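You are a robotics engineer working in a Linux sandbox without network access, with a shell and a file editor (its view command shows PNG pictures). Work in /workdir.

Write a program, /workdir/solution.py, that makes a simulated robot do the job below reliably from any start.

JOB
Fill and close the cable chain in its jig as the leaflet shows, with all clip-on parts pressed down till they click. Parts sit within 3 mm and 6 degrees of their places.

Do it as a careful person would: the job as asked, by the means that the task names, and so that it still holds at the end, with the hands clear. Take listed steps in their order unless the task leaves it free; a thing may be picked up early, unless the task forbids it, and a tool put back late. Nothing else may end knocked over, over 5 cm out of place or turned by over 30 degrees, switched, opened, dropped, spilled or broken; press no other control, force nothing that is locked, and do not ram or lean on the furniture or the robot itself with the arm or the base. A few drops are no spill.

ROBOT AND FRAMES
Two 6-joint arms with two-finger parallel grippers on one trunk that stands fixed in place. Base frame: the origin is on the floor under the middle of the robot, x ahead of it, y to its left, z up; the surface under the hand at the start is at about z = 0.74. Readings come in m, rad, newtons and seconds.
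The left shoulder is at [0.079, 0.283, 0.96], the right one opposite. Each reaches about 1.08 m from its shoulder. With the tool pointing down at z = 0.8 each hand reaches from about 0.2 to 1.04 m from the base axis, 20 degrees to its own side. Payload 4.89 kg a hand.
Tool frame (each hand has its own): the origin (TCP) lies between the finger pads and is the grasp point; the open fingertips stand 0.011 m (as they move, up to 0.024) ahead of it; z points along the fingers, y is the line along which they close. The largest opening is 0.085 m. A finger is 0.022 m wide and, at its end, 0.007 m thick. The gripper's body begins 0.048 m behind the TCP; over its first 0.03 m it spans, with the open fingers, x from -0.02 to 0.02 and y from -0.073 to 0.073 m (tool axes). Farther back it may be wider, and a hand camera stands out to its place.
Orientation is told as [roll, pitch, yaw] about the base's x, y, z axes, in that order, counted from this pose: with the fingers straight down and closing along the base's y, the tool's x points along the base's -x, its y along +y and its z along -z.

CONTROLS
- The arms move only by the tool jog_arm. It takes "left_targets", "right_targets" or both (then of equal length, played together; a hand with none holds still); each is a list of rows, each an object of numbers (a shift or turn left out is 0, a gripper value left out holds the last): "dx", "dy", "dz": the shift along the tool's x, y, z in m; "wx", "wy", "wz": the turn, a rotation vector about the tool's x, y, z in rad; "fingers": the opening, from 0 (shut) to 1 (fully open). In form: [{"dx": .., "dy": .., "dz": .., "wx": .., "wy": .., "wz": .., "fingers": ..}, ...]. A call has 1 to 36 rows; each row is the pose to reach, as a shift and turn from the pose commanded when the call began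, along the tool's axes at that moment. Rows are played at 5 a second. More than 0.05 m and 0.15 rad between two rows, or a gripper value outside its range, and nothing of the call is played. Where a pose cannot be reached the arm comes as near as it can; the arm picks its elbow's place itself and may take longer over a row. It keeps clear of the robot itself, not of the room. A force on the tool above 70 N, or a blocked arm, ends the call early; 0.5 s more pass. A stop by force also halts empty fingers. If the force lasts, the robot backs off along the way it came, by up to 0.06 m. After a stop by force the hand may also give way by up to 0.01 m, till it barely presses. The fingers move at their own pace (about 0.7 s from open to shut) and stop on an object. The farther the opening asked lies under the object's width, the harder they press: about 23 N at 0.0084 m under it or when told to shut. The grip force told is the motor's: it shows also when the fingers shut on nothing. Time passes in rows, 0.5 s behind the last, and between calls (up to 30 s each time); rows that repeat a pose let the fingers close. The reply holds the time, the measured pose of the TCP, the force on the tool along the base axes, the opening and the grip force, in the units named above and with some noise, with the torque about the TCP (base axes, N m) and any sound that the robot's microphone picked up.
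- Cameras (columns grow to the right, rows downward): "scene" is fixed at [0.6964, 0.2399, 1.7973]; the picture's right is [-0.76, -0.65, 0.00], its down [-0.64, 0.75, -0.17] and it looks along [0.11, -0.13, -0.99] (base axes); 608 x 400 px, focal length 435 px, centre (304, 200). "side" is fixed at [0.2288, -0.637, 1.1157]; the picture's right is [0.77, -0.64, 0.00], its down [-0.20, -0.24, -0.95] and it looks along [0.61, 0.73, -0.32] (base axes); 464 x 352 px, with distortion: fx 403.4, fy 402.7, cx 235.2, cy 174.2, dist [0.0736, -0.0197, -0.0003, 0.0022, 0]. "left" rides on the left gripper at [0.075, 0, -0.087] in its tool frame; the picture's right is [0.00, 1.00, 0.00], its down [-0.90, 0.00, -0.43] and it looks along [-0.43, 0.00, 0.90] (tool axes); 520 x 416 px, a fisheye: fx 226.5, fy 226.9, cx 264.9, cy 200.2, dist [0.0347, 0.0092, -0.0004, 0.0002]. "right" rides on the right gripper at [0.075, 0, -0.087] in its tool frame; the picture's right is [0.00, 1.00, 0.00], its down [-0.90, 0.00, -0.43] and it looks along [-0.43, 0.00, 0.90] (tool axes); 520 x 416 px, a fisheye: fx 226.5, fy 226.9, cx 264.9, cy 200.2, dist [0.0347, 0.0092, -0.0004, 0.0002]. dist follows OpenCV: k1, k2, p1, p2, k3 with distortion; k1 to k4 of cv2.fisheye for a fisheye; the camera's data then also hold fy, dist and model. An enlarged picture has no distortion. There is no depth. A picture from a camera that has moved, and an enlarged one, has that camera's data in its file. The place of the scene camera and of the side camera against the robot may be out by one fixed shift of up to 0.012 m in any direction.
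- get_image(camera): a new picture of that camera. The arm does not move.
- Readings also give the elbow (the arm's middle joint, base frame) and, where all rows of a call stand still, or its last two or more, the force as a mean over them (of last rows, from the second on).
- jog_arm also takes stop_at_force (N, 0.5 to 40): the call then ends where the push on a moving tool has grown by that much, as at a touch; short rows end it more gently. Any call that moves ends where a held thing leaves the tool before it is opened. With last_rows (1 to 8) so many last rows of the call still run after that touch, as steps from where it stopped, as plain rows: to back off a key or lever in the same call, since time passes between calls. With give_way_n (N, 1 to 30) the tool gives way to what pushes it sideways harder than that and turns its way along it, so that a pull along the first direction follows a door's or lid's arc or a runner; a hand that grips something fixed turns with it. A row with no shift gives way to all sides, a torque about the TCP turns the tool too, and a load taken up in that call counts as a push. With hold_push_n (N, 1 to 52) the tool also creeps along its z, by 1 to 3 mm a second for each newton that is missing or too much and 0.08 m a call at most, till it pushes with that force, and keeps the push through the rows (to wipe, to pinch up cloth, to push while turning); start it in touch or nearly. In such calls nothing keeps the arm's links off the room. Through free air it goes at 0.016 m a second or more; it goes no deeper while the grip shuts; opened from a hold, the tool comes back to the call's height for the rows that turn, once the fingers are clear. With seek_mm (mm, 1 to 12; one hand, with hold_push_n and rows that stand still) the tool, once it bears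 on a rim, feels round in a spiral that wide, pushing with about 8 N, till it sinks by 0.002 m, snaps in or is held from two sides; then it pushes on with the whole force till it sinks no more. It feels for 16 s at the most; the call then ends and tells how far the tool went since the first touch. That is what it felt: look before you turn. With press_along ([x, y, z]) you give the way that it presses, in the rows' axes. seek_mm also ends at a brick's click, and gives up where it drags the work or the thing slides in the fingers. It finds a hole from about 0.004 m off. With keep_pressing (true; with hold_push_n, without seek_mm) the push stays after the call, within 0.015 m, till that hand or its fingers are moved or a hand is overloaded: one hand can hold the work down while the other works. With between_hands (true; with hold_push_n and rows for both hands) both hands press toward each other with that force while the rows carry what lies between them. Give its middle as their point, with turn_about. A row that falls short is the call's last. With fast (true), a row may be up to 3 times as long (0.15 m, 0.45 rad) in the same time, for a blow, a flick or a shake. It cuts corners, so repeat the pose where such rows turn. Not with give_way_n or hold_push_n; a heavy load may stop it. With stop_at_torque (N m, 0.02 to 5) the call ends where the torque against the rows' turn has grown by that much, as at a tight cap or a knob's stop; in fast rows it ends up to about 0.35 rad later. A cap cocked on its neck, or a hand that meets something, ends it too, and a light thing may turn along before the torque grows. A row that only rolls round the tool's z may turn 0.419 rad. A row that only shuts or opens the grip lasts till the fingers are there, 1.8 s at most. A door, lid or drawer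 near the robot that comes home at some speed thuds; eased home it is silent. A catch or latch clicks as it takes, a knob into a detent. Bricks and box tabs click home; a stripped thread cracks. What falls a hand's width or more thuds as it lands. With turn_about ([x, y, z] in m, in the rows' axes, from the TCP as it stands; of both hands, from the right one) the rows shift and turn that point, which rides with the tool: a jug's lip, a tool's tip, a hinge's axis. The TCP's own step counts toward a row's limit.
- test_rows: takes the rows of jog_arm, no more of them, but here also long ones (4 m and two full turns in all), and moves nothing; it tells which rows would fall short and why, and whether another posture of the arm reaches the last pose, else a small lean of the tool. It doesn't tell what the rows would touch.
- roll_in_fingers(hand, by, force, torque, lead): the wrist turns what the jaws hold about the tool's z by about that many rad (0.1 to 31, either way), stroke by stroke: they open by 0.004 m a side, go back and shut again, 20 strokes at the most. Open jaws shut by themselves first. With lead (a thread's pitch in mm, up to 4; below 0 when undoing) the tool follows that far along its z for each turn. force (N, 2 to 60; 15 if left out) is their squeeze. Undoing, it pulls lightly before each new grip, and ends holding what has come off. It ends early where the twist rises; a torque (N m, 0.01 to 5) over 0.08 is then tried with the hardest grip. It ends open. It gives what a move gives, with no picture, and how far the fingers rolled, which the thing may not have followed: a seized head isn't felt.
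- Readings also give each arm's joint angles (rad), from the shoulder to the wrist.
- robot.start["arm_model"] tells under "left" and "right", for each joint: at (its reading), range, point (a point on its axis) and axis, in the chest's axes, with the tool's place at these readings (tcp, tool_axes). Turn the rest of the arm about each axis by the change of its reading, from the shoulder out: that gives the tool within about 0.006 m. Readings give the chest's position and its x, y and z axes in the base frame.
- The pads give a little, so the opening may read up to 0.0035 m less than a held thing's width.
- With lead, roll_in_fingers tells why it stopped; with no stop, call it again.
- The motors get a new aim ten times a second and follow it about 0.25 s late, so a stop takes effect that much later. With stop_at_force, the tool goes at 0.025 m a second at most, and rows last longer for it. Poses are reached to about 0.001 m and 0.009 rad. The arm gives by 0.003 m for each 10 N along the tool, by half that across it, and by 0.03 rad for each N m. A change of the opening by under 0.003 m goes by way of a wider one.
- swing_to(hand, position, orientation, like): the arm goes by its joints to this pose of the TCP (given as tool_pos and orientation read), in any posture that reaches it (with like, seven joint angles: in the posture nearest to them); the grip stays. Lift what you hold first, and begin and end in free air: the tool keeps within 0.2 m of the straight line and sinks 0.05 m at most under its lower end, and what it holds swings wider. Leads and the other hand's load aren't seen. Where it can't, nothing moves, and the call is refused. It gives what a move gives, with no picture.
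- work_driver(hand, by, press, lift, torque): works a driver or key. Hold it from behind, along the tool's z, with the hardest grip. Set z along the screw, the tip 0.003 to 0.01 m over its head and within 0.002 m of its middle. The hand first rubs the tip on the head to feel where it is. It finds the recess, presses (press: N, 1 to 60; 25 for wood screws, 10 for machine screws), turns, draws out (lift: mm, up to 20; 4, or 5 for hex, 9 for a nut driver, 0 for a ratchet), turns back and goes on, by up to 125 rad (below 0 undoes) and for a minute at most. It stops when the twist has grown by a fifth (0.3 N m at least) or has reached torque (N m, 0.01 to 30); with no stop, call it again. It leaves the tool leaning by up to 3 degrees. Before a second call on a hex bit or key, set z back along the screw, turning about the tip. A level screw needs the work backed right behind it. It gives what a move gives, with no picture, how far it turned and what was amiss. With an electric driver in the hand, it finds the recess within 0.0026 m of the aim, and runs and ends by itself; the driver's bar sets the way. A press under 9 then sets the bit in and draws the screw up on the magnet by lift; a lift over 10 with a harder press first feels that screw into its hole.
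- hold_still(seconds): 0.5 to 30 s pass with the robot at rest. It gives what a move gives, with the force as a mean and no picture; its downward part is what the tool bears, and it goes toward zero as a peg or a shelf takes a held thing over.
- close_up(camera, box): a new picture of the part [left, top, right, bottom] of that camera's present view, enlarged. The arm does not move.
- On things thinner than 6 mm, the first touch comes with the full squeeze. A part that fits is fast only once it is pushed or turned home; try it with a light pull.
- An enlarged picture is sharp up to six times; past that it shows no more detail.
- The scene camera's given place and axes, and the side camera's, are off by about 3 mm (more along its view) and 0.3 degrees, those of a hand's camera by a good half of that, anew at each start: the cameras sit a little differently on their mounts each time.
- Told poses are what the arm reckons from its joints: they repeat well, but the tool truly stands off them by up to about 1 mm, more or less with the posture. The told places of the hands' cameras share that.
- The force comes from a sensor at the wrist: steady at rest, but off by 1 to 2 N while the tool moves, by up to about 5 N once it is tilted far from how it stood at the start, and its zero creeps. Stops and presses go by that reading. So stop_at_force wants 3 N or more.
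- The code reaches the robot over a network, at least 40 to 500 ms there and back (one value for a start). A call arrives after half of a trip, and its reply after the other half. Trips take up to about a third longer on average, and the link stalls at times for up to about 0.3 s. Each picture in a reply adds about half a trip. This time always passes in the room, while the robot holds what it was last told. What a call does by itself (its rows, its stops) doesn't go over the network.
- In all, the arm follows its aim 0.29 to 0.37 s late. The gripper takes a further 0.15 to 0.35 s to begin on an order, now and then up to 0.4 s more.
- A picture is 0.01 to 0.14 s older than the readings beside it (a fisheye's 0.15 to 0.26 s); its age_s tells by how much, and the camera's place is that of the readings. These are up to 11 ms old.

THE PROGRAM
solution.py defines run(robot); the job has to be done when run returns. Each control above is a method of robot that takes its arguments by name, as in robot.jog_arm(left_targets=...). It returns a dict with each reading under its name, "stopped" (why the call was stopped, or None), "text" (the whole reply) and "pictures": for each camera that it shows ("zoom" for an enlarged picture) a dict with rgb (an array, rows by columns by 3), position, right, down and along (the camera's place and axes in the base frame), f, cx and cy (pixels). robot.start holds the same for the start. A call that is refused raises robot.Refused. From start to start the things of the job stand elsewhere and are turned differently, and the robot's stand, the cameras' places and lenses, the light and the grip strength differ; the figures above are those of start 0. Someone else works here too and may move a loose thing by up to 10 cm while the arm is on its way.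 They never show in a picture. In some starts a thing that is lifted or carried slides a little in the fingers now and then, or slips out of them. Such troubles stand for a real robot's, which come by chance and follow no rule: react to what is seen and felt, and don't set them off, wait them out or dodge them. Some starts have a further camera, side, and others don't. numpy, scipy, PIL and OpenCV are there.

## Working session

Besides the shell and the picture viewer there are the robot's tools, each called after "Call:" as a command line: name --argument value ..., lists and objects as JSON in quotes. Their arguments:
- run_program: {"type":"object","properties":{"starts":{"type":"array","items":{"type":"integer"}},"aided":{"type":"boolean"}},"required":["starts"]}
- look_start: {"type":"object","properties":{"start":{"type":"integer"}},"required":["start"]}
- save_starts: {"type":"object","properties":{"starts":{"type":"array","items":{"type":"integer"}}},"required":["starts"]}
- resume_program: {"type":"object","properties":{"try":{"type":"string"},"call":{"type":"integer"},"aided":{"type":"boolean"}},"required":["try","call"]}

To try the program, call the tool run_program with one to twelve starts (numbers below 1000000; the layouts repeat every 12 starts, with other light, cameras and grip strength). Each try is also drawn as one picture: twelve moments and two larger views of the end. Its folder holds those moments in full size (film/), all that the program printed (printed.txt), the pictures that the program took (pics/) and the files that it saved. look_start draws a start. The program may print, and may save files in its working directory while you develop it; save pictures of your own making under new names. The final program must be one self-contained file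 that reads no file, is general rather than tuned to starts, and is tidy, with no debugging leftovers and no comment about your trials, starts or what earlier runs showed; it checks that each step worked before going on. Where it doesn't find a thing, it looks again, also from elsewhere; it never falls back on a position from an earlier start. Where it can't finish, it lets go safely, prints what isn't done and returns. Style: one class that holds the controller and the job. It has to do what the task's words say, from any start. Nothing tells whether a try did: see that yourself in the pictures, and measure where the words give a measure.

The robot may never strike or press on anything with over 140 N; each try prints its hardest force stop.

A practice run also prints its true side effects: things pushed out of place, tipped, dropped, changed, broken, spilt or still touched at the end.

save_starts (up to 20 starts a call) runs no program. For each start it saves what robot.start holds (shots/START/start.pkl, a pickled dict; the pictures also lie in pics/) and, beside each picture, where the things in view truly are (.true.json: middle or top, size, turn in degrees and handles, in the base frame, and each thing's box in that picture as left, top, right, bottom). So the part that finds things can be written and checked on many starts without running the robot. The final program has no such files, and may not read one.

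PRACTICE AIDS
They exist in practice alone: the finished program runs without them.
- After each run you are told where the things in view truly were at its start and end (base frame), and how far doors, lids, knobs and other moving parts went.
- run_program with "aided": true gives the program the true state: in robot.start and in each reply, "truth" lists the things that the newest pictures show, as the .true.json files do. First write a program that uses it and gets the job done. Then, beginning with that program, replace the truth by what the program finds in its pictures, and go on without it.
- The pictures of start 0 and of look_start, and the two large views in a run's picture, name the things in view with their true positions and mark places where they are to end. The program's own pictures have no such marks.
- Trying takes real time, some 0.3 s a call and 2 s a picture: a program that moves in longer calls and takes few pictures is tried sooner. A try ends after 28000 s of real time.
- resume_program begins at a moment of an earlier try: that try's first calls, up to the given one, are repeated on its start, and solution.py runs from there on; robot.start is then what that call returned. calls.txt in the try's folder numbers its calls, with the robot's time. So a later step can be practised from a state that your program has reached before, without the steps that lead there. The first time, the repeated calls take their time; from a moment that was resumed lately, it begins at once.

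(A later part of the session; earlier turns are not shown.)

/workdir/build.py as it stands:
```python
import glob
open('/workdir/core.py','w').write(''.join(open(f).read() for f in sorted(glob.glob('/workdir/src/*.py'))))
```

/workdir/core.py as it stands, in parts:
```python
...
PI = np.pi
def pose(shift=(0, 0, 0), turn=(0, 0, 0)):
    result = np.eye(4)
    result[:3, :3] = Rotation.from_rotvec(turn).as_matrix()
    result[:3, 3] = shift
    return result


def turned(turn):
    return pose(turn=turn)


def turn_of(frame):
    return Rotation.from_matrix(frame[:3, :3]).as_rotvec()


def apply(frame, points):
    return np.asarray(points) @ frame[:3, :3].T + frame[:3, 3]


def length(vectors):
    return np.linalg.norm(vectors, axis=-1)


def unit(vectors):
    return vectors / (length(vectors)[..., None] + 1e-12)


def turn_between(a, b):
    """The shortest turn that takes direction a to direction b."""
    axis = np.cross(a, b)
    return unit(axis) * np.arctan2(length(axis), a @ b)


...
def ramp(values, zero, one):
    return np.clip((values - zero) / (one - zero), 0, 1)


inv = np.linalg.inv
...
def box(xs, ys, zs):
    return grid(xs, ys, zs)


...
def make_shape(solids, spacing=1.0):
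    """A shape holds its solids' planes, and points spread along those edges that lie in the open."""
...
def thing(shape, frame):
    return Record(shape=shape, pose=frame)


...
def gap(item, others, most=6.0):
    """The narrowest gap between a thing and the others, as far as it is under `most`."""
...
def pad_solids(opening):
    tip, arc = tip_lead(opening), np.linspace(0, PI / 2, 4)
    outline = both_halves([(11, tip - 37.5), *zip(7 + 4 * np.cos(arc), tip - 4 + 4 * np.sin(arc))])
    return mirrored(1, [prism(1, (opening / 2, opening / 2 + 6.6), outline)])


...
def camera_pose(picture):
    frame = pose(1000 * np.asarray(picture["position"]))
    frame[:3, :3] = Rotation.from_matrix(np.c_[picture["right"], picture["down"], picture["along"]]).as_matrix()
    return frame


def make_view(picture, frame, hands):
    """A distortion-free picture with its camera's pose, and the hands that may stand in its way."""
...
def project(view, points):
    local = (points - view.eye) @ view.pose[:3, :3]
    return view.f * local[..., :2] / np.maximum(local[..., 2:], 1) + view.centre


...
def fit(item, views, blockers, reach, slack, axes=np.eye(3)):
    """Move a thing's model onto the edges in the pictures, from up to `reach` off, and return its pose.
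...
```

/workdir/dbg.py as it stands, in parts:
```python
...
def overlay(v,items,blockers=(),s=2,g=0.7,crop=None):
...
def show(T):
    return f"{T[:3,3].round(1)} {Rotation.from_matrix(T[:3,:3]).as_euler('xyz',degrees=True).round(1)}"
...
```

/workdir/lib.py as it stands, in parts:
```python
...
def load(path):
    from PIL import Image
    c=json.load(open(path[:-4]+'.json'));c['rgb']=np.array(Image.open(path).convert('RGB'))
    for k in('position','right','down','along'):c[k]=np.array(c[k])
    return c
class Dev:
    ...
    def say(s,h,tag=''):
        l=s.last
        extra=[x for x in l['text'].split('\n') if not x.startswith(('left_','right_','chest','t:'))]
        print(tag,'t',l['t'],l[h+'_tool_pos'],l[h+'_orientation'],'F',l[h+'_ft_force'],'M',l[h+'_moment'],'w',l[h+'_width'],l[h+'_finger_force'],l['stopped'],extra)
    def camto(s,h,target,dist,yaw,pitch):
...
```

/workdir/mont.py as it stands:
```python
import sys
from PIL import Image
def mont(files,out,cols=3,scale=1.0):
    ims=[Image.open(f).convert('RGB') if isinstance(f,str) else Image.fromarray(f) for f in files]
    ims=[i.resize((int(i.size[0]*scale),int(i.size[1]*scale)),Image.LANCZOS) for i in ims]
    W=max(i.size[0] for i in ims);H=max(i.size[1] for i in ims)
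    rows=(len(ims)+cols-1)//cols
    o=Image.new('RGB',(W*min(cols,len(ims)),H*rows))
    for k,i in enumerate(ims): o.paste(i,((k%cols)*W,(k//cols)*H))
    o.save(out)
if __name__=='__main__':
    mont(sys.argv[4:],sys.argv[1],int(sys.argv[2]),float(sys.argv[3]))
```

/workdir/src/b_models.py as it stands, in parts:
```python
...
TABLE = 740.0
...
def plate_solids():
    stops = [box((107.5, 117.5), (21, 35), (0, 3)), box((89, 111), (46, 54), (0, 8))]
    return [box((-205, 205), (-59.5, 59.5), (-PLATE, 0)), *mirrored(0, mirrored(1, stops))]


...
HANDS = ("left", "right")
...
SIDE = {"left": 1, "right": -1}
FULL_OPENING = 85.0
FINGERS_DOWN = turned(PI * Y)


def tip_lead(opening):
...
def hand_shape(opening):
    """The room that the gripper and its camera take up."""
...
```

View /workdir/pics/c.png

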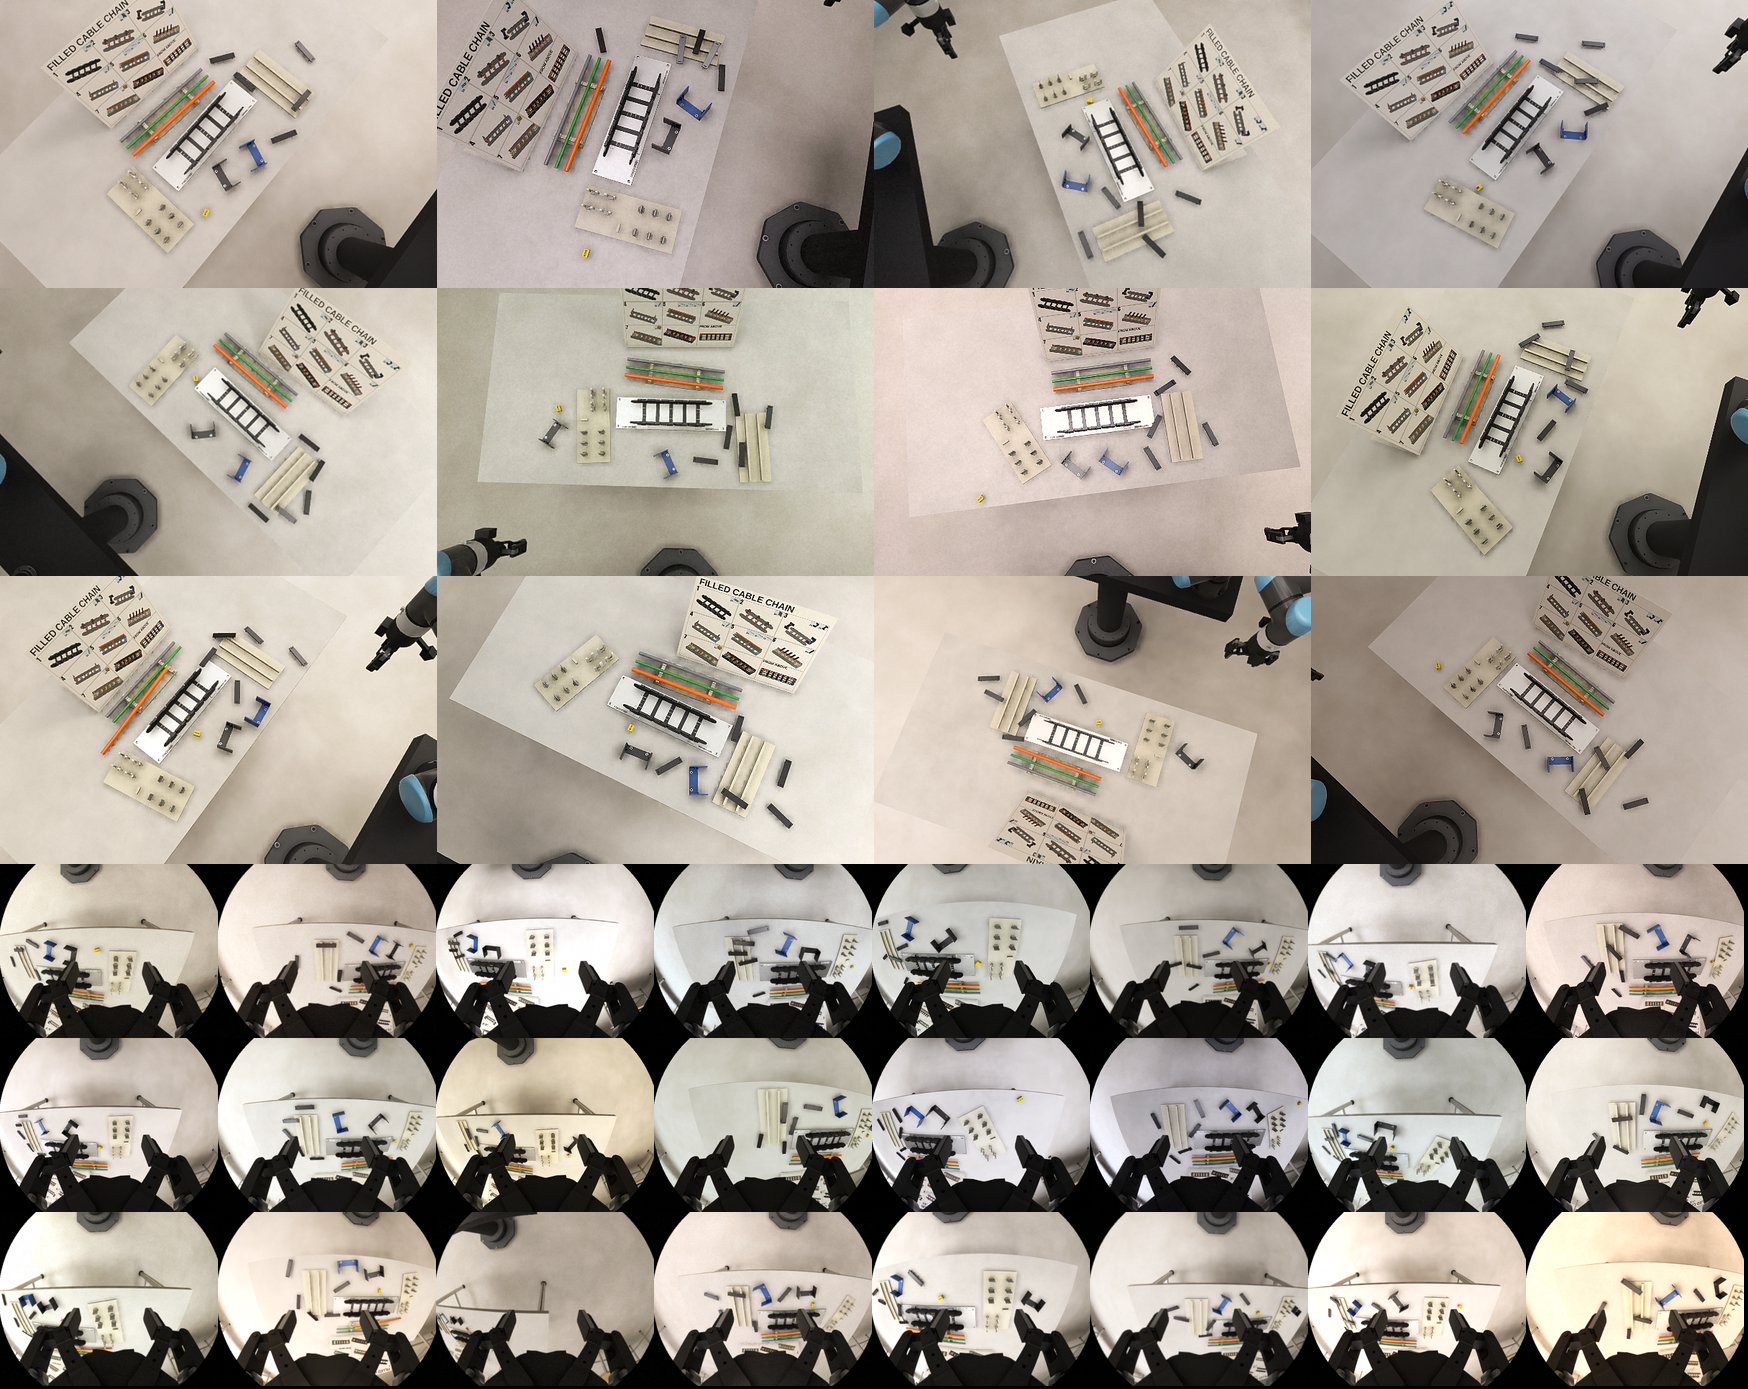

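View /workdir/runs/007_start4/leaf.png

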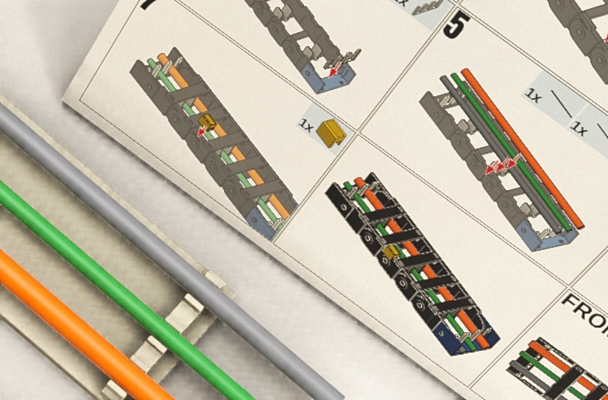

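```bash
cd /workdir && cat > src/d_arm.py <<'E'
# ---------------------------------------------------------------- the arms

WRIST_TO_TCP, WRIST_LINK, WRIST_OFFSET, ARM_LENGTH = 242.0, 100.0, 134.0, 817.0


def posture(shoulder, tools):
    """How the arm stands for each tool pose: its wrist's roll, and its strain, which is infinite out of reach."""
    side, pointing = np.sign(shoulder[1]), tools[..., :3, 2]
    wrist = tools[..., :3, 3] - WRIST_TO_TCP * pointing
    out = wrist - shoulder
    heading = np.arctan2(out[..., 1], out[..., 0])
    heading = heading + side * np.arcsin(WRIST_OFFSET / np.maximum(length(out[..., :2]), WRIST_OFFSET))
    lateral = np.stack([-np.sin(heading), np.cos(heading), 0 * heading], -1)
    normal = np.cross(pointing, lateral)
    hinge = unit(normal)
    knuckle = wrist - WRIST_LINK * hinge + side * WRIST_OFFSET * lateral
    spare = ARM_LENGTH - length(knuckle - shoulder)
    roll = np.arctan2((hinge * tools[..., :3, 1]).sum(-1), -(hinge * tools[..., :3, 0]).sum(-1))
    possible = ((spare > 8) & (spare < 520) & (abs(roll) < 2.9) & (length(normal) > 0.4)
                & (np.cross(hinge, lateral)[..., 2] > -0.2) & (hinge[..., 2] > -0.85)
                & (np.minimum(wrist[..., 2], knuckle[..., 2]) > TABLE + 125))
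    strain = ramp(spare, 40, 0) ** 2 + 0.04 * roll ** 2 + 4 * (1 + pointing[..., 2])
    return Record(roll=roll, wrist=wrist, strain=np.where(possible, strain, np.inf))


def raised(frame, height):
    return pose(height * Z) @ frame


def line(start, end, step=45.0):
    """Poses from start to end, close enough to be rows."""
    shift, turn = end[:3, 3] - start[:3, 3], turn_of(inv(start) @ end)
    count = int(max(length(shift) / step, length(turn) / 0.12)) + 1
    return [pose(share * shift) @ start @ turned(share * turn) for share in np.arange(1, count + 1) / count]


def sweep(shoulder, start, end, outline, ceiling):
    """Rows from above start to above end that unwind the wrist and keep the outline's points over the ceiling."""
    ends = posture(shoulder, np.array([start, end]))
    first, last = (np.r_[turn_between(-Z, frame[:3, 2]), wrist[:2], frame[2, 3], roll]
                   for frame, wrist, roll in zip((start, end), ends.wrist, ends.roll))
    path, effort = [], [0.0]
    for values in np.linspace(first, last, 300):
        frame = pose(values[3:6], values[:3]) @ FINGERS_DOWN
        frame[:2, 3] += WRIST_TO_TCP * frame[:2, 2]
        frame = frame @ turned((values[6] - posture(shoulder, frame).roll) * Z)
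        path.append(raised(frame, max(0, ceiling - apply(frame, outline)[:, 2].min())))
    for a, b in zip(path, path[1:]):
        effort.append(effort[-1] + max(length(b[:3, 3] - a[:3, 3]) / 38, length(turn_of(inv(a) @ b)) / 0.11))
    marks = np.linspace(0, effort[-1], int(effort[-1]) + 2)[:-1]
    return [path[index] for index in np.searchsorted(effort, marks)] + path[-1:]


E
cat > src/f_job.py <<'E'
class ChainFitter:
    def __init__(self, robot):
        self.robot = robot
        self.readings = start = robot.start
        self.shoulders = {hand: 1000 * (np.array(start["arm_model"][hand]["point"][0]) @ np.array(start["chest axes"])
                                        + start["chest position"]) for hand in HANDS}
        self.mounts = {camera: np.eye(4) for camera in ("scene", *HANDS)}
        self.clicked = False

    def tool(self, hand):
        turn = Rotation.from_euler("xyz", self.readings[hand + "_orientation"]).as_rotvec()
        return pose(1000 * np.array(self.readings[hand + "_tool_pos"]), turn) @ FINGERS_DOWN

    def opening(self, hand):
        return 1000 * self.readings[hand + "_width"]

    def gripper(self, hand):
        return thing(hand_shape(round(self.opening(hand))), self.tool(hand))

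    def jog(self, hand, rows, **options):
        self.readings = self.robot.jog_arm(**{hand + "_targets": rows}, **options)
        return not self.readings["stopped"]

    def follow(self, hand, path, **options):
        start, path = self.tool(hand), path + path[-1:] * self.holds
        for first in range(0, len(path), 36):
            steps = [inv(start) @ frame for frame in path[first:first + 36]]
            rows = [dict(zip(("dx", "dy", "dz", "wx", "wy", "wz"), np.r_[step[:3, 3] / 1000, turn_of(step)].tolist()))
                    for step in steps]
            if not self.jog(hand, rows, **options):
                return False
            start = start @ steps[-1]
        return True

    def travel(self, hand, goal):
        start = self.tool(hand)
        over = sweep(self.shoulders[hand], start, goal, self.gripper(hand).shape.corners, 830)
        return self.follow(hand, line(start, over[0]) + over + over[-1:] + line(over[-1], goal, 20))

    def look(self, camera, point, radius):
        lens = self.robot.start["pictures"][camera]
        frame = camera_pose(lens) if camera == "scene" else self.tool(camera) @ CAMERA
        local = apply(inv(frame), point)
        if camera == "scene":
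            centre, half = local[:2] / local[2], radius / local[2] * np.array([1.5, 1])
        else:
            centre = unit(local[:2]) * np.arctan2(length(local[:2]), local[2])
            half = np.full(2, np.arctan2(radius, length(local)))
        corners = lens["f"] * np.array([centre - half, centre + half]) + (lens["cx"], lens["cy"])
        corners = np.clip(corners, 0, lens["rgb"].shape[1::-1]).round().astype(int)
        picture = self.robot.close_up(camera=camera, box=corners.ravel().tolist())["pictures"]["zoom"]
        self.picture = picture
        return make_view(picture, camera_pose(picture) @ self.mounts[camera], [self.gripper(hand) for hand in HANDS])
E
python - <<'E'
s=open('/workdir/src/b_models.py').read()
s=s.replace("FINGERS_DOWN = turned(PI * Y)\n","FINGERS_DOWN = turned(PI * Y)\nCAMERA = pose((75, 0, -87), -0.444 * Y) @ turned(PI / 2 * Z)\n")
s=s.replace("box((89, 111), (46, 54), (0, 8))","box((85, 110), (46, 54), (0, 8))").replace("box((-205, 205), (-59.5, 59.5)","box((-204.5, 204.5), (-59.5, 59.5)")
open('/workdir/src/b_models.py','w').write(s)
E
python build.py && cat > solution.py <<'E'
import sys; sys.path.insert(0,'/workdir')
from dbg import *
def run(robot):
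    sys.stdout=open('log.txt','w',buffering=1)
    c=ChainFitter(robot);c.holds=3
    print(CAMERA,c.shoulders)
    V=[]
    def rep(h,goal,tag=''):
        e=inv(goal)@c.tool(h)
        ex=[x for x in c.readings['text'].split('\n') if not x.startswith(('left_','right_','chest','t:'))]
        print(tag,h,c.readings['t'],e[:3,3].round(1),(1000*turn_of(e)).round(0),'roll',posture(c.shoulders[h],c.tool(h)).roll.round(3),c.readings[h+'_joint angles'][3:],c.readings[h+'_ft_force'],ex)
    def cam(h,p,r):
        V.append(c.look(h,p,r));e=inv(c.tool(h)@CAMERA)@camera_pose(c.picture);print('   cam',e[:3,3].round(2),(1000*turn_of(e)).round(1),project(V[-1],p),V[-1].f,V[-1].size)
    c.travel('right',pose((450,-550,1000))@FINGERS_DOWN)
    for holds in(0,2,4):
        c.holds=holds
        for g in(pose((800,300,900),1.2*Z),pose((1040,100,880),-0.65*Y)@turned(-1.57*Z),pose((1040,102,880),-0.65*Y)@turned(-1.57*Z)):
            g=g@FINGERS_DOWN;c.travel('left',g);rep('left',g,holds);cam('left',g[:3,3]+100*g[:3,2],60)
            c.readings=robot.hold_still(seconds=1);rep('left',g,'   later')
    c.holds=3;V.clear()
    # facing hands, as round an upright crossbar
    for tilt,yaw,apart in((0.8,PI/2,(120,70,50,40,34)),(1.4,PI/2,(60,30,10,0))):
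        def G(h,a):
            s=SIDE[h]
            return pose((740,s*a/2,930+(s*20 if tilt>1 else 0)),-s*tilt*X)@turned(s*yaw*Z)@FINGERS_DOWN@pose((0,0,-16))
        for h in HANDS:
            c.jog(h,[{'fingers':20/85}]);c.travel(h,G(h,250));rep(h,G(h,250),'face')
        for a in apart:
            print('gap',a,gap(thing(hand_shape(20),G('left',a)),[thing(hand_shape(20),G('right',a))],60))
            for h in HANDS:
                c.follow(h,line(c.tool(h),G(h,a),20));rep(h,G(h,a),a)
        cam('left',c.tool('left')[:3,3],70)
        for h in HANDS:c.follow(h,line(c.tool(h),G(h,300),40))
    # the left hand seen by the right one
    c.jog('right',[{'fingers':1}])
    g=pose((740,-130,900),1.45*X)@turned(-PI/2*Z)@FINGERS_DOWN;c.travel('right',g);rep('right',g)
    for yaw,w in((PI/2,4),(PI/2,20),(PI/2,50),(0,20)):
        g=pose((740,80,940),yaw*Z)@FINGERS_DOWN;c.travel('left',g);c.jog('left',[{'fingers':w/85}])
        cam('right',g[:3,3]+25*Z,75)
        if w==20:cam('right',g[:3,3]+90*Z,150)
    pickle.dump([(v.rgb.astype(np.uint8),v.pose,v.f,v.centre,[(h.pose,h.shape.solids) for h in v.hands]) for v in V],open('V.pkl','wb'))
E
```

```text
(no output)
```

Call:
run_program --starts '[0]'

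```text
start 0: the program ran to its end; ended at 161 s after 77 calls; force stops 0; side effects: none; picture: runs/008_start0/film.png
truly, at the start (base frame, m): strain relief comb middle [0.933, 0.405, 0.766], turned -91.0 degrees; strain relief comb middle [0.932, 0.361, 0.766], turned -91.0 degrees; orange cable length middle [0.984, 0.13, 0.763], turned -96.0 degrees; green cable length middle [1.016, 0.126, 0.761], turned -96.0 degrees; grey cable length middle [1.048, 0.123, 0.762], turned -96.0 degrees; separator middle [0.736, 0.442, 0.768], turned -91.0 degrees; separator middle [0.734, 0.378, 0.768], turned -91.0 degrees; separator middle [0.776, 0.441, 0.768], turned -91.0 degrees; separator middle [0.774, 0.377, 0.768], turned -91.0 degrees; separator middle [0.816, 0.44, 0.768], turned -91.0 degrees; separator middle [0.814, 0.376, 0.768], turned -91.0 degrees; black end bracket middle [0.726, 0.162, 0.758], turned -108.0 degrees; blue end bracket middle [0.701, 0.054, 0.758], turned -113.0 degrees; crossbar middle [0.696, -0.2, 0.758], turned 0.0 degrees; crossbar middle [1.006, -0.145, 0.746], turned 146.0 degrees; crossbar middle [0.889, -0.128, 0.746], turned 88.0 degrees
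truly, at the end (base frame, m): strain relief comb middle [0.933, 0.405, 0.766], turned -91.0 degrees; strain relief comb middle [0.932, 0.361, 0.766], turned -91.0 degrees; orange cable length middle [0.984, 0.13, 0.763], turned -96.0 degrees; green cable length middle [1.016, 0.126, 0.761], turned -96.0 degrees; grey cable length middle [1.048, 0.123, 0.762], turned -96.0 degrees; separator middle [0.736, 0.442, 0.768], turned -91.0 degrees; separator middle [0.734, 0.378, 0.768], turned -91.0 degrees; separator middle [0.776, 0.441, 0.768], turned -91.0 degrees; separator middle [0.774, 0.377, 0.768], turned -91.0 degrees; separator middle [0.816, 0.44, 0.768], turned -91.0 degrees; separator middle [0.814, 0.376, 0.768], turned -91.0 degrees; black end bracket middle [0.726, 0.162, 0.758], turned -108.0 degrees; blue end bracket middle [0.701, 0.054, 0.758], turned -113.0 degrees; crossbar middle [0.696, -0.2, 0.758], turned 0.0 degrees; crossbar middle [1.006, -0.145, 0.746], turned 146.0 degrees; crossbar middle [0.889, -0.128, 0.746], turned 88.0 degrees
```

```bash
cd /workdir && cat runs/008_start0/log.txt | cut -c1-260
```

```text
[[  0.    -0.9   -0.43  75.  ]
 [  1.     0.     0.     0.  ]
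 [  0.    -0.43   0.9  -87.  ]
 [  0.     0.     0.     1.  ]] {'left': array([ 60.08, 419.99, 960.  ]), 'right': array([  59.92, -420.01,  960.  ])}
0 left 8.2 [0.4 0.1 0. ] [-2. -3.  1.] roll -1.182 [1.25, 1.948, 1.574, 1.182] [-0.2, 0.4, 0.2] ["left joints allow a turn about the tool's z of: [4.189, -1.745]"]
   cam [-0.   -0.56  0.37] [-3.6 -1.2  0.8] [260.69 262.35] 843.4 [520 520]
   later left 9.9 [ 0.3  0.1 -0.1] [ 0. -5.  1.] roll -1.182 [1.251, 1.948, 1.574, 1.182] [0.1, 0.1, 0.0] []
0 left 16.7 [ 0.4 -0.2 -0.2] [ 2. -1. -5.] roll 1.393 [0.358, 2.327, 1.698, -1.395] [-0.8, 0.0, -0.2] ["left joints allow a turn about the tool's z of: [1.571, -4.363]"]
   cam [-0.04 -0.04  0.03] [-1.5 -1.5  2.4] [259.9  262.81] 843.4 [520 520]
   later left 18.4 [ 0.5 -0.1 -0.3] [ 2. -1. -5.] roll 1.393 [0.358, 2.327, 1.698, -1.393] [-0.6, 0.0, -0.2] []
0 left 20.2 [-1.   0.5 -0.1] [ 2. -1. -5.] roll 1.393 [0.351, 2.323, 1.698, -1.395] [-0.7, -0.3, -0.3] ["left joints allow a turn about the tool's z of: [1.571, -4.363]"]
   cam [-0.12 -0.23  0.43] [-1.3 -1.5  2. ] [261.43 266.66] 841.9 [520 520]
   later left 21.9 [-1.   0.5 -0.1] [ 2. -1. -5.] roll 1.393 [0.351, 2.323, 1.698, -1.395] [-0.9, -0.6, -0.1] []
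2 left 29.1 [-2.2 -0.3  0.2] [ 4. -4. 10.] roll -1.169 [1.25, 1.951, 1.574, 1.171] [-0.2, -0.2, 0.4] ["left joints allow a turn about the tool's z of: [4.189, -1.745]"]
   cam [-0.5  -0.31  0.41] [-2.5  1.1  1.5] [258.82 264.69] 833.8 [520 520]
   later left 30.8 [-2.2 -0.3  0.2] [ 4. -4. 10.] roll -1.169 [1.25, 1.951, 1.574, 1.171] [-0.2, -0.1, 0.1] []
2 left 38.0 [1.2 0.3 0.9] [ 8.  3. -0.] roll 1.397 [0.335, 2.309, 1.702, -1.396] [-0.7, -0.2, -0.1] ["left joints allow a turn about the tool's z of: [1.571, -4.363]"]
   cam [-0.63 -0.07  0.17] [-1.   0.3  2.1] [261.03 263.52] 844.9 [520 520]
   later left 39.7 [1.2 0.3 0.9] [ 8.  3. -0.] roll 1.397 [0.335, 2.309, 1.702, -1.396] [-0.5, -0.3, 0.3] []
2 left 41.9 [-0.2 -0.1  0. ] [-5.  2. -2.] roll 1.396 [0.372, 2.344, 1.703, -1.398] [-0.3, -0.6, 0.2] ["left joints allow a turn about the tool's z of: [1.571, -4.363]"]
   cam [-0.15 -0.27 -0.13] [-0.9 -1.   2.9] [260.74 263.56] 843.4 [520 520]
   later left 43.6 [-0.2 -0.2  0.1] [-5.  2. -2.] roll 1.396 [0.372, 2.344, 1.703, -1.398] [-0.8, -0.4, 0.4] []
4 left 51.2 [-0.1 -0.4  0.7] [-2.  2.  5.] roll -1.176 [1.246, 1.944, 1.569, 1.176] [-0.1, 0.2, 0.0] ["left joints allow a turn about the tool's z of: [4.189, -1.745]"]
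   cam [0.15 0.04 0.19] [-2.7 -0.8  0.4] [259.67 261.78] 836.7 [520 520]
   later left 53.0 [-0.1 -0.4  0.7] [-2.  2.  5.] roll -1.176 [1.246, 1.944, 1.569, 1.176] [-0.1, 0.1, 0.1] []
4 left 60.5 [ 1.3  1.4 -0.5] [-3.  4. -2.] roll 1.395 [0.351, 2.328, 1.707, -1.396] [-0.6, -0.4, 0.3] ["left joints allow a turn about the tool's z of: [1.571, -4.363]"]
   cam [-0.57 -0.14  0.25] [ 0.7 -1.1  2.5] [263.4  265.79] 851.7 [520 520]
   later left 62.3 [ 1.3  1.4 -0.5] [-3.  4. -2.] roll 1.395 [0.351, 2.328, 1.707, -1.396] [-0.6, -0.4, -0.1] []
4 left 64.9 [ 0.1 -0.2  0.3] [ 2. -3.  1.] roll 1.401 [0.363, 2.33, 1.696, -1.4] [-0.6, 0.0, -0.1] ["left joints allow a turn about the tool's z of: [1.571, -4.363]"]
   cam [-0.15 -0.16  0.23] [ 0.2 -0.9  0.9] [260.01 265.89] 843.4 [520 520]
   later left 66.6 [ 0.2 -0.2  0.3] [ 2. -3.  1.] roll 1.401 [0.363, 2.33, 1.696, -1.4] [-0.6, 0.2, -0.1] []
face left 77.8 [0.4 0.  1.2] [2. 0. 3.] roll -1.521 [1.511, 2.073, 0.771, 1.52] [-0.3, -0.2, -1.0] ["left joints allow a turn about the tool's z of: [4.538, -1.396]"]
face right 85.5 [ 0.4  1.  -0.2] [-6. -3. -1.] roll 1.526 [1.51, 2.075, 0.773, 1.525] [-1.1, -0.6, 0.5] ["right joints allow a turn about the tool's z of: [1.396, -4.538]"]
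gap 120 60
120 left 87.7 [-0.2 -0.2 -0.3] [ 4.  5. -7.] roll -1.666 [1.473, 2.169, 0.768, 1.665] [-0.9, -0.3, 0.0] ["left joints allow a turn about the tool's z of: [4.712, -1.396]"]
120 right 89.8 [-0.2 -0.2 -0.6] [-2.  5.  4.] roll 1.66 [1.473, 2.166, 0.768, 1.658] [-1.4, -1.4, 1.0] ["right joints allow a turn about the tool's z of: [1.396, -4.712]"]
gap 70 30.94589200423662
70 left 91.5 [ 0.8  0.3 -0.1] [ 2. -3.  3.] roll -1.708 [1.449, 2.199, 0.777, 1.705] [-0.5, 0.3, -0.4] ["left joints allow a turn about the tool's z of: [4.712, -1.222]"]
70 right 93.2 [-0.8 -0.5 -0.1] [ 5.  4. -3.] roll 1.698 [1.447, 2.19, 0.771, 1.698] [-0.4, -1.3, 0.9] ["right joints allow a turn about the tool's z of: [1.222, -4.712]"]
gap 50 16.598770186246163
50 left 94.8 [-0.7  0.2  0.1] [-4.  1. -0.] roll -1.723 [1.436, 2.204, 0.775, 1.723] [-0.9, 0.6, -0.6] ["left joints allow a turn about the tool's z of: [4.712, -1.222]"]
50 right 96.3 [ 0.3  0.1 -0. ] [-5. -2.  0.] roll 1.734 [1.44, 2.217, 0.78, 1.733] [-0.5, -1.0, 0.3] ["right joints allow a turn about the tool's z of: [1.222, -4.712]"]
gap 40 9.42520927725105
40 left 97.8 [-0.1 -0.3  0.7] [-4.  1. -0.] roll -1.735 [1.428, 2.211, 0.775, 1.735] [-0.4, 0.2, -0.2] ["left joints allow a turn about the tool's z of: [4.712, -1.222]"]
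40 right 99.4 [0.4 0.3 0.2] [-4. -2.  0.] roll 1.744 [1.433, 2.224, 0.78, 1.744] [-1.2, -1.0, 0.7] ["right joints allow a turn about the tool's z of: [1.222, -4.712]"]
gap 34 5.1210727318539355
34 left 100.9 [ 0.4 -0.1 -0.3] [ 2. -4.  5.] roll -1.742 [1.428, 2.22, 0.782, 1.742] [-0.6, -0.1, -0.8] ["left joints allow a turn about the tool's z of: [4.712, -1.222]"]
34 right 102.4 [-0.1 -0.1 -0.6] [ 6. -8. -1.] roll 1.737 [1.421, 2.201, 0.785, 1.735] [-1.0, -1.3, 0.3] ["right joints allow a turn about the tool's z of: [1.222, -4.712]"]
   cam [-0.14  0.27  0.17] [-2.3  1.1  1.8] [259.31 209.43] 336.7 [520 520]
face left 111.3 [ 0.1  0.1 -0. ] [-6.  0. -2.] roll -0.867 [1.494, 1.503, 0.223, 0.873] [-0.9, 0.2, -1.2] ["left joints allow a turn about the tool's z of: [3.84, -2.094]"]
face right 115.8 [-0.7  0.1 -0.1] [-0. -2. -1.] roll 0.89 [1.522, 1.606, 0.22, 0.888] [-1.4, -1.0, 2.1] ["right joints allow a turn about the tool's z of: [2.094, -4.014]"]
gap 60 36.71479025382317
60 left 118.2 [-0.2 -0.5  0.3] [0. 3. 2.] roll -1.588 [1.559, 2.358, 0.168, 1.59] [-0.5, 0.1, -0.9] ["left joints allow a turn about the tool's z of: [4.712, -1.396]"]
60 right 120.5 [-0.3  0.  -0.5] [-3.  0.  6.] roll 1.603 [1.566, 2.438, 0.171, 1.606] [-0.9, -2.0, 1.9] ["right joints allow a turn about the tool's z of: [1.396, -4.712]"]
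gap 30 17.063800134473667
30 left 122.0 [0.  0.5 0.4] [0. 0. 1.] roll -1.718 [1.55, 2.494, 0.173, 1.714] [-0.5, 0.4, -1.6] ["left joints allow a turn about the tool's z of: [4.712, -1.396]"]
30 right 123.5 [0.2 0.1 0.6] [ 3. -1. -7.] roll 1.694 [1.545, 2.543, 0.173, 1.695] [-1.1, -1.2, 1.9] ["right joints allow a turn about the tool's z of: [1.396, -4.712]"]
gap 10 13.603281631899186
10 left 125.1 [-0.4  0.3  0.1] [0. 0. 1.] roll -1.799 [1.536, 2.58, 0.176, 1.794] [-0.7, 0.2, -1.3] ["left joints allow a turn about the tool's z of: [4.887, -1.222]"]
10 right 126.6 [ 0.   0.  -0.3] [-3. -1.  7.] roll 1.815 [1.534, 2.67, 0.175, 1.822] [-1.2, -1.8, 1.7] ["right joints allow a turn about the tool's z of: [1.222, -4.887]"]
gap 0 11.773039584645549
0 left 128.2 [-0.1 -0.1 -0.2] [0. 0. 1.] roll -1.836 [1.527, 2.62, 0.178, 1.833] [-0.6, 0.0, -1.4] ["left joints allow a turn about the tool's z of: [4.887, -1.222]"]
0 right 129.7 [-0.3 -0.4 -0.2] [ 5.  7. -1.] roll 1.816 [1.524, 2.672, 0.169, 1.819] [-1.0, -1.5, 1.6] ["right joints allow a turn about the tool's z of: [1.222, -4.887]"]
   cam [-0.01  0.67  0.09] [-2.6  1.4  1.5] [258.82 208.08] 336.7 [520 520]
 right 138.4 [-0.2  0.2  0.6] [-2.  0. -4.] roll 0.775 [1.494, 1.497, 0.173, 0.768] [-1.4, -1.6, 1.3] ["right joints allow a turn about the tool's z of: [2.269, -3.84]"]
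   cam [-0.22  0.67 -0.25] [-0.1 -0.1 -0.1] [260.68 289.81] 762.2 [520 520]
   cam [-0.22  0.67 -0.25] [-0.1 -0.1 -0.1] [260.68 289.81] 762.2 [520 520]
   cam [-0.22  0.67 -0.25] [-0.1 -0.1 -0.1] [259.26 212.42] 379.5 [520 520]
   cam [-0.22  0.67 -0.25] [-0.1 -0.  -0.1] [260.64 289.85] 762.2 [520 520]
   cam [-0.22  0.67 -0.25] [-0.1 -0.1 -0.1] [260.68 289.85] 762.2 [520 520]
   cam [-0.22  0.67 -0.25] [-0.1 -0.1 -0.1] [259.26 212.39] 379.5 [520 520]
```

```bash
cd /workdir && cat > t.py <<'E'
from dbg import *
V=pickle.load(open('runs/008_start0/V.pkl','rb'))
ims=[]
for k,(rgb,T,f,c,hands) in enumerate(V):
    v=make_view(dict(rgb=rgb,f=f,cx=c[0]+.5,cy=c[1]+.5),T,[])
    w=[20,20,4,20,20,50,20,20][k]
    h=thing(hand_shape(w),hands[0][0])
    if k>=2:
        if k==2:
            p=thing(make_shape(pad_solids(w)),h.pose);D=fit(p,[v],[],3,[3,.1,3,.001,.001,.001])@inv(h.pose);print(show(D))
        h.pose=D@h.pose
        ims.append(overlay(v,[h],[],1.1,0.5))
mont(ims,'pics/a.png',3,1)
E
python t.py
```

```text
[ 0.5 -0.1  0.2] [-0.  0.  0.]
```

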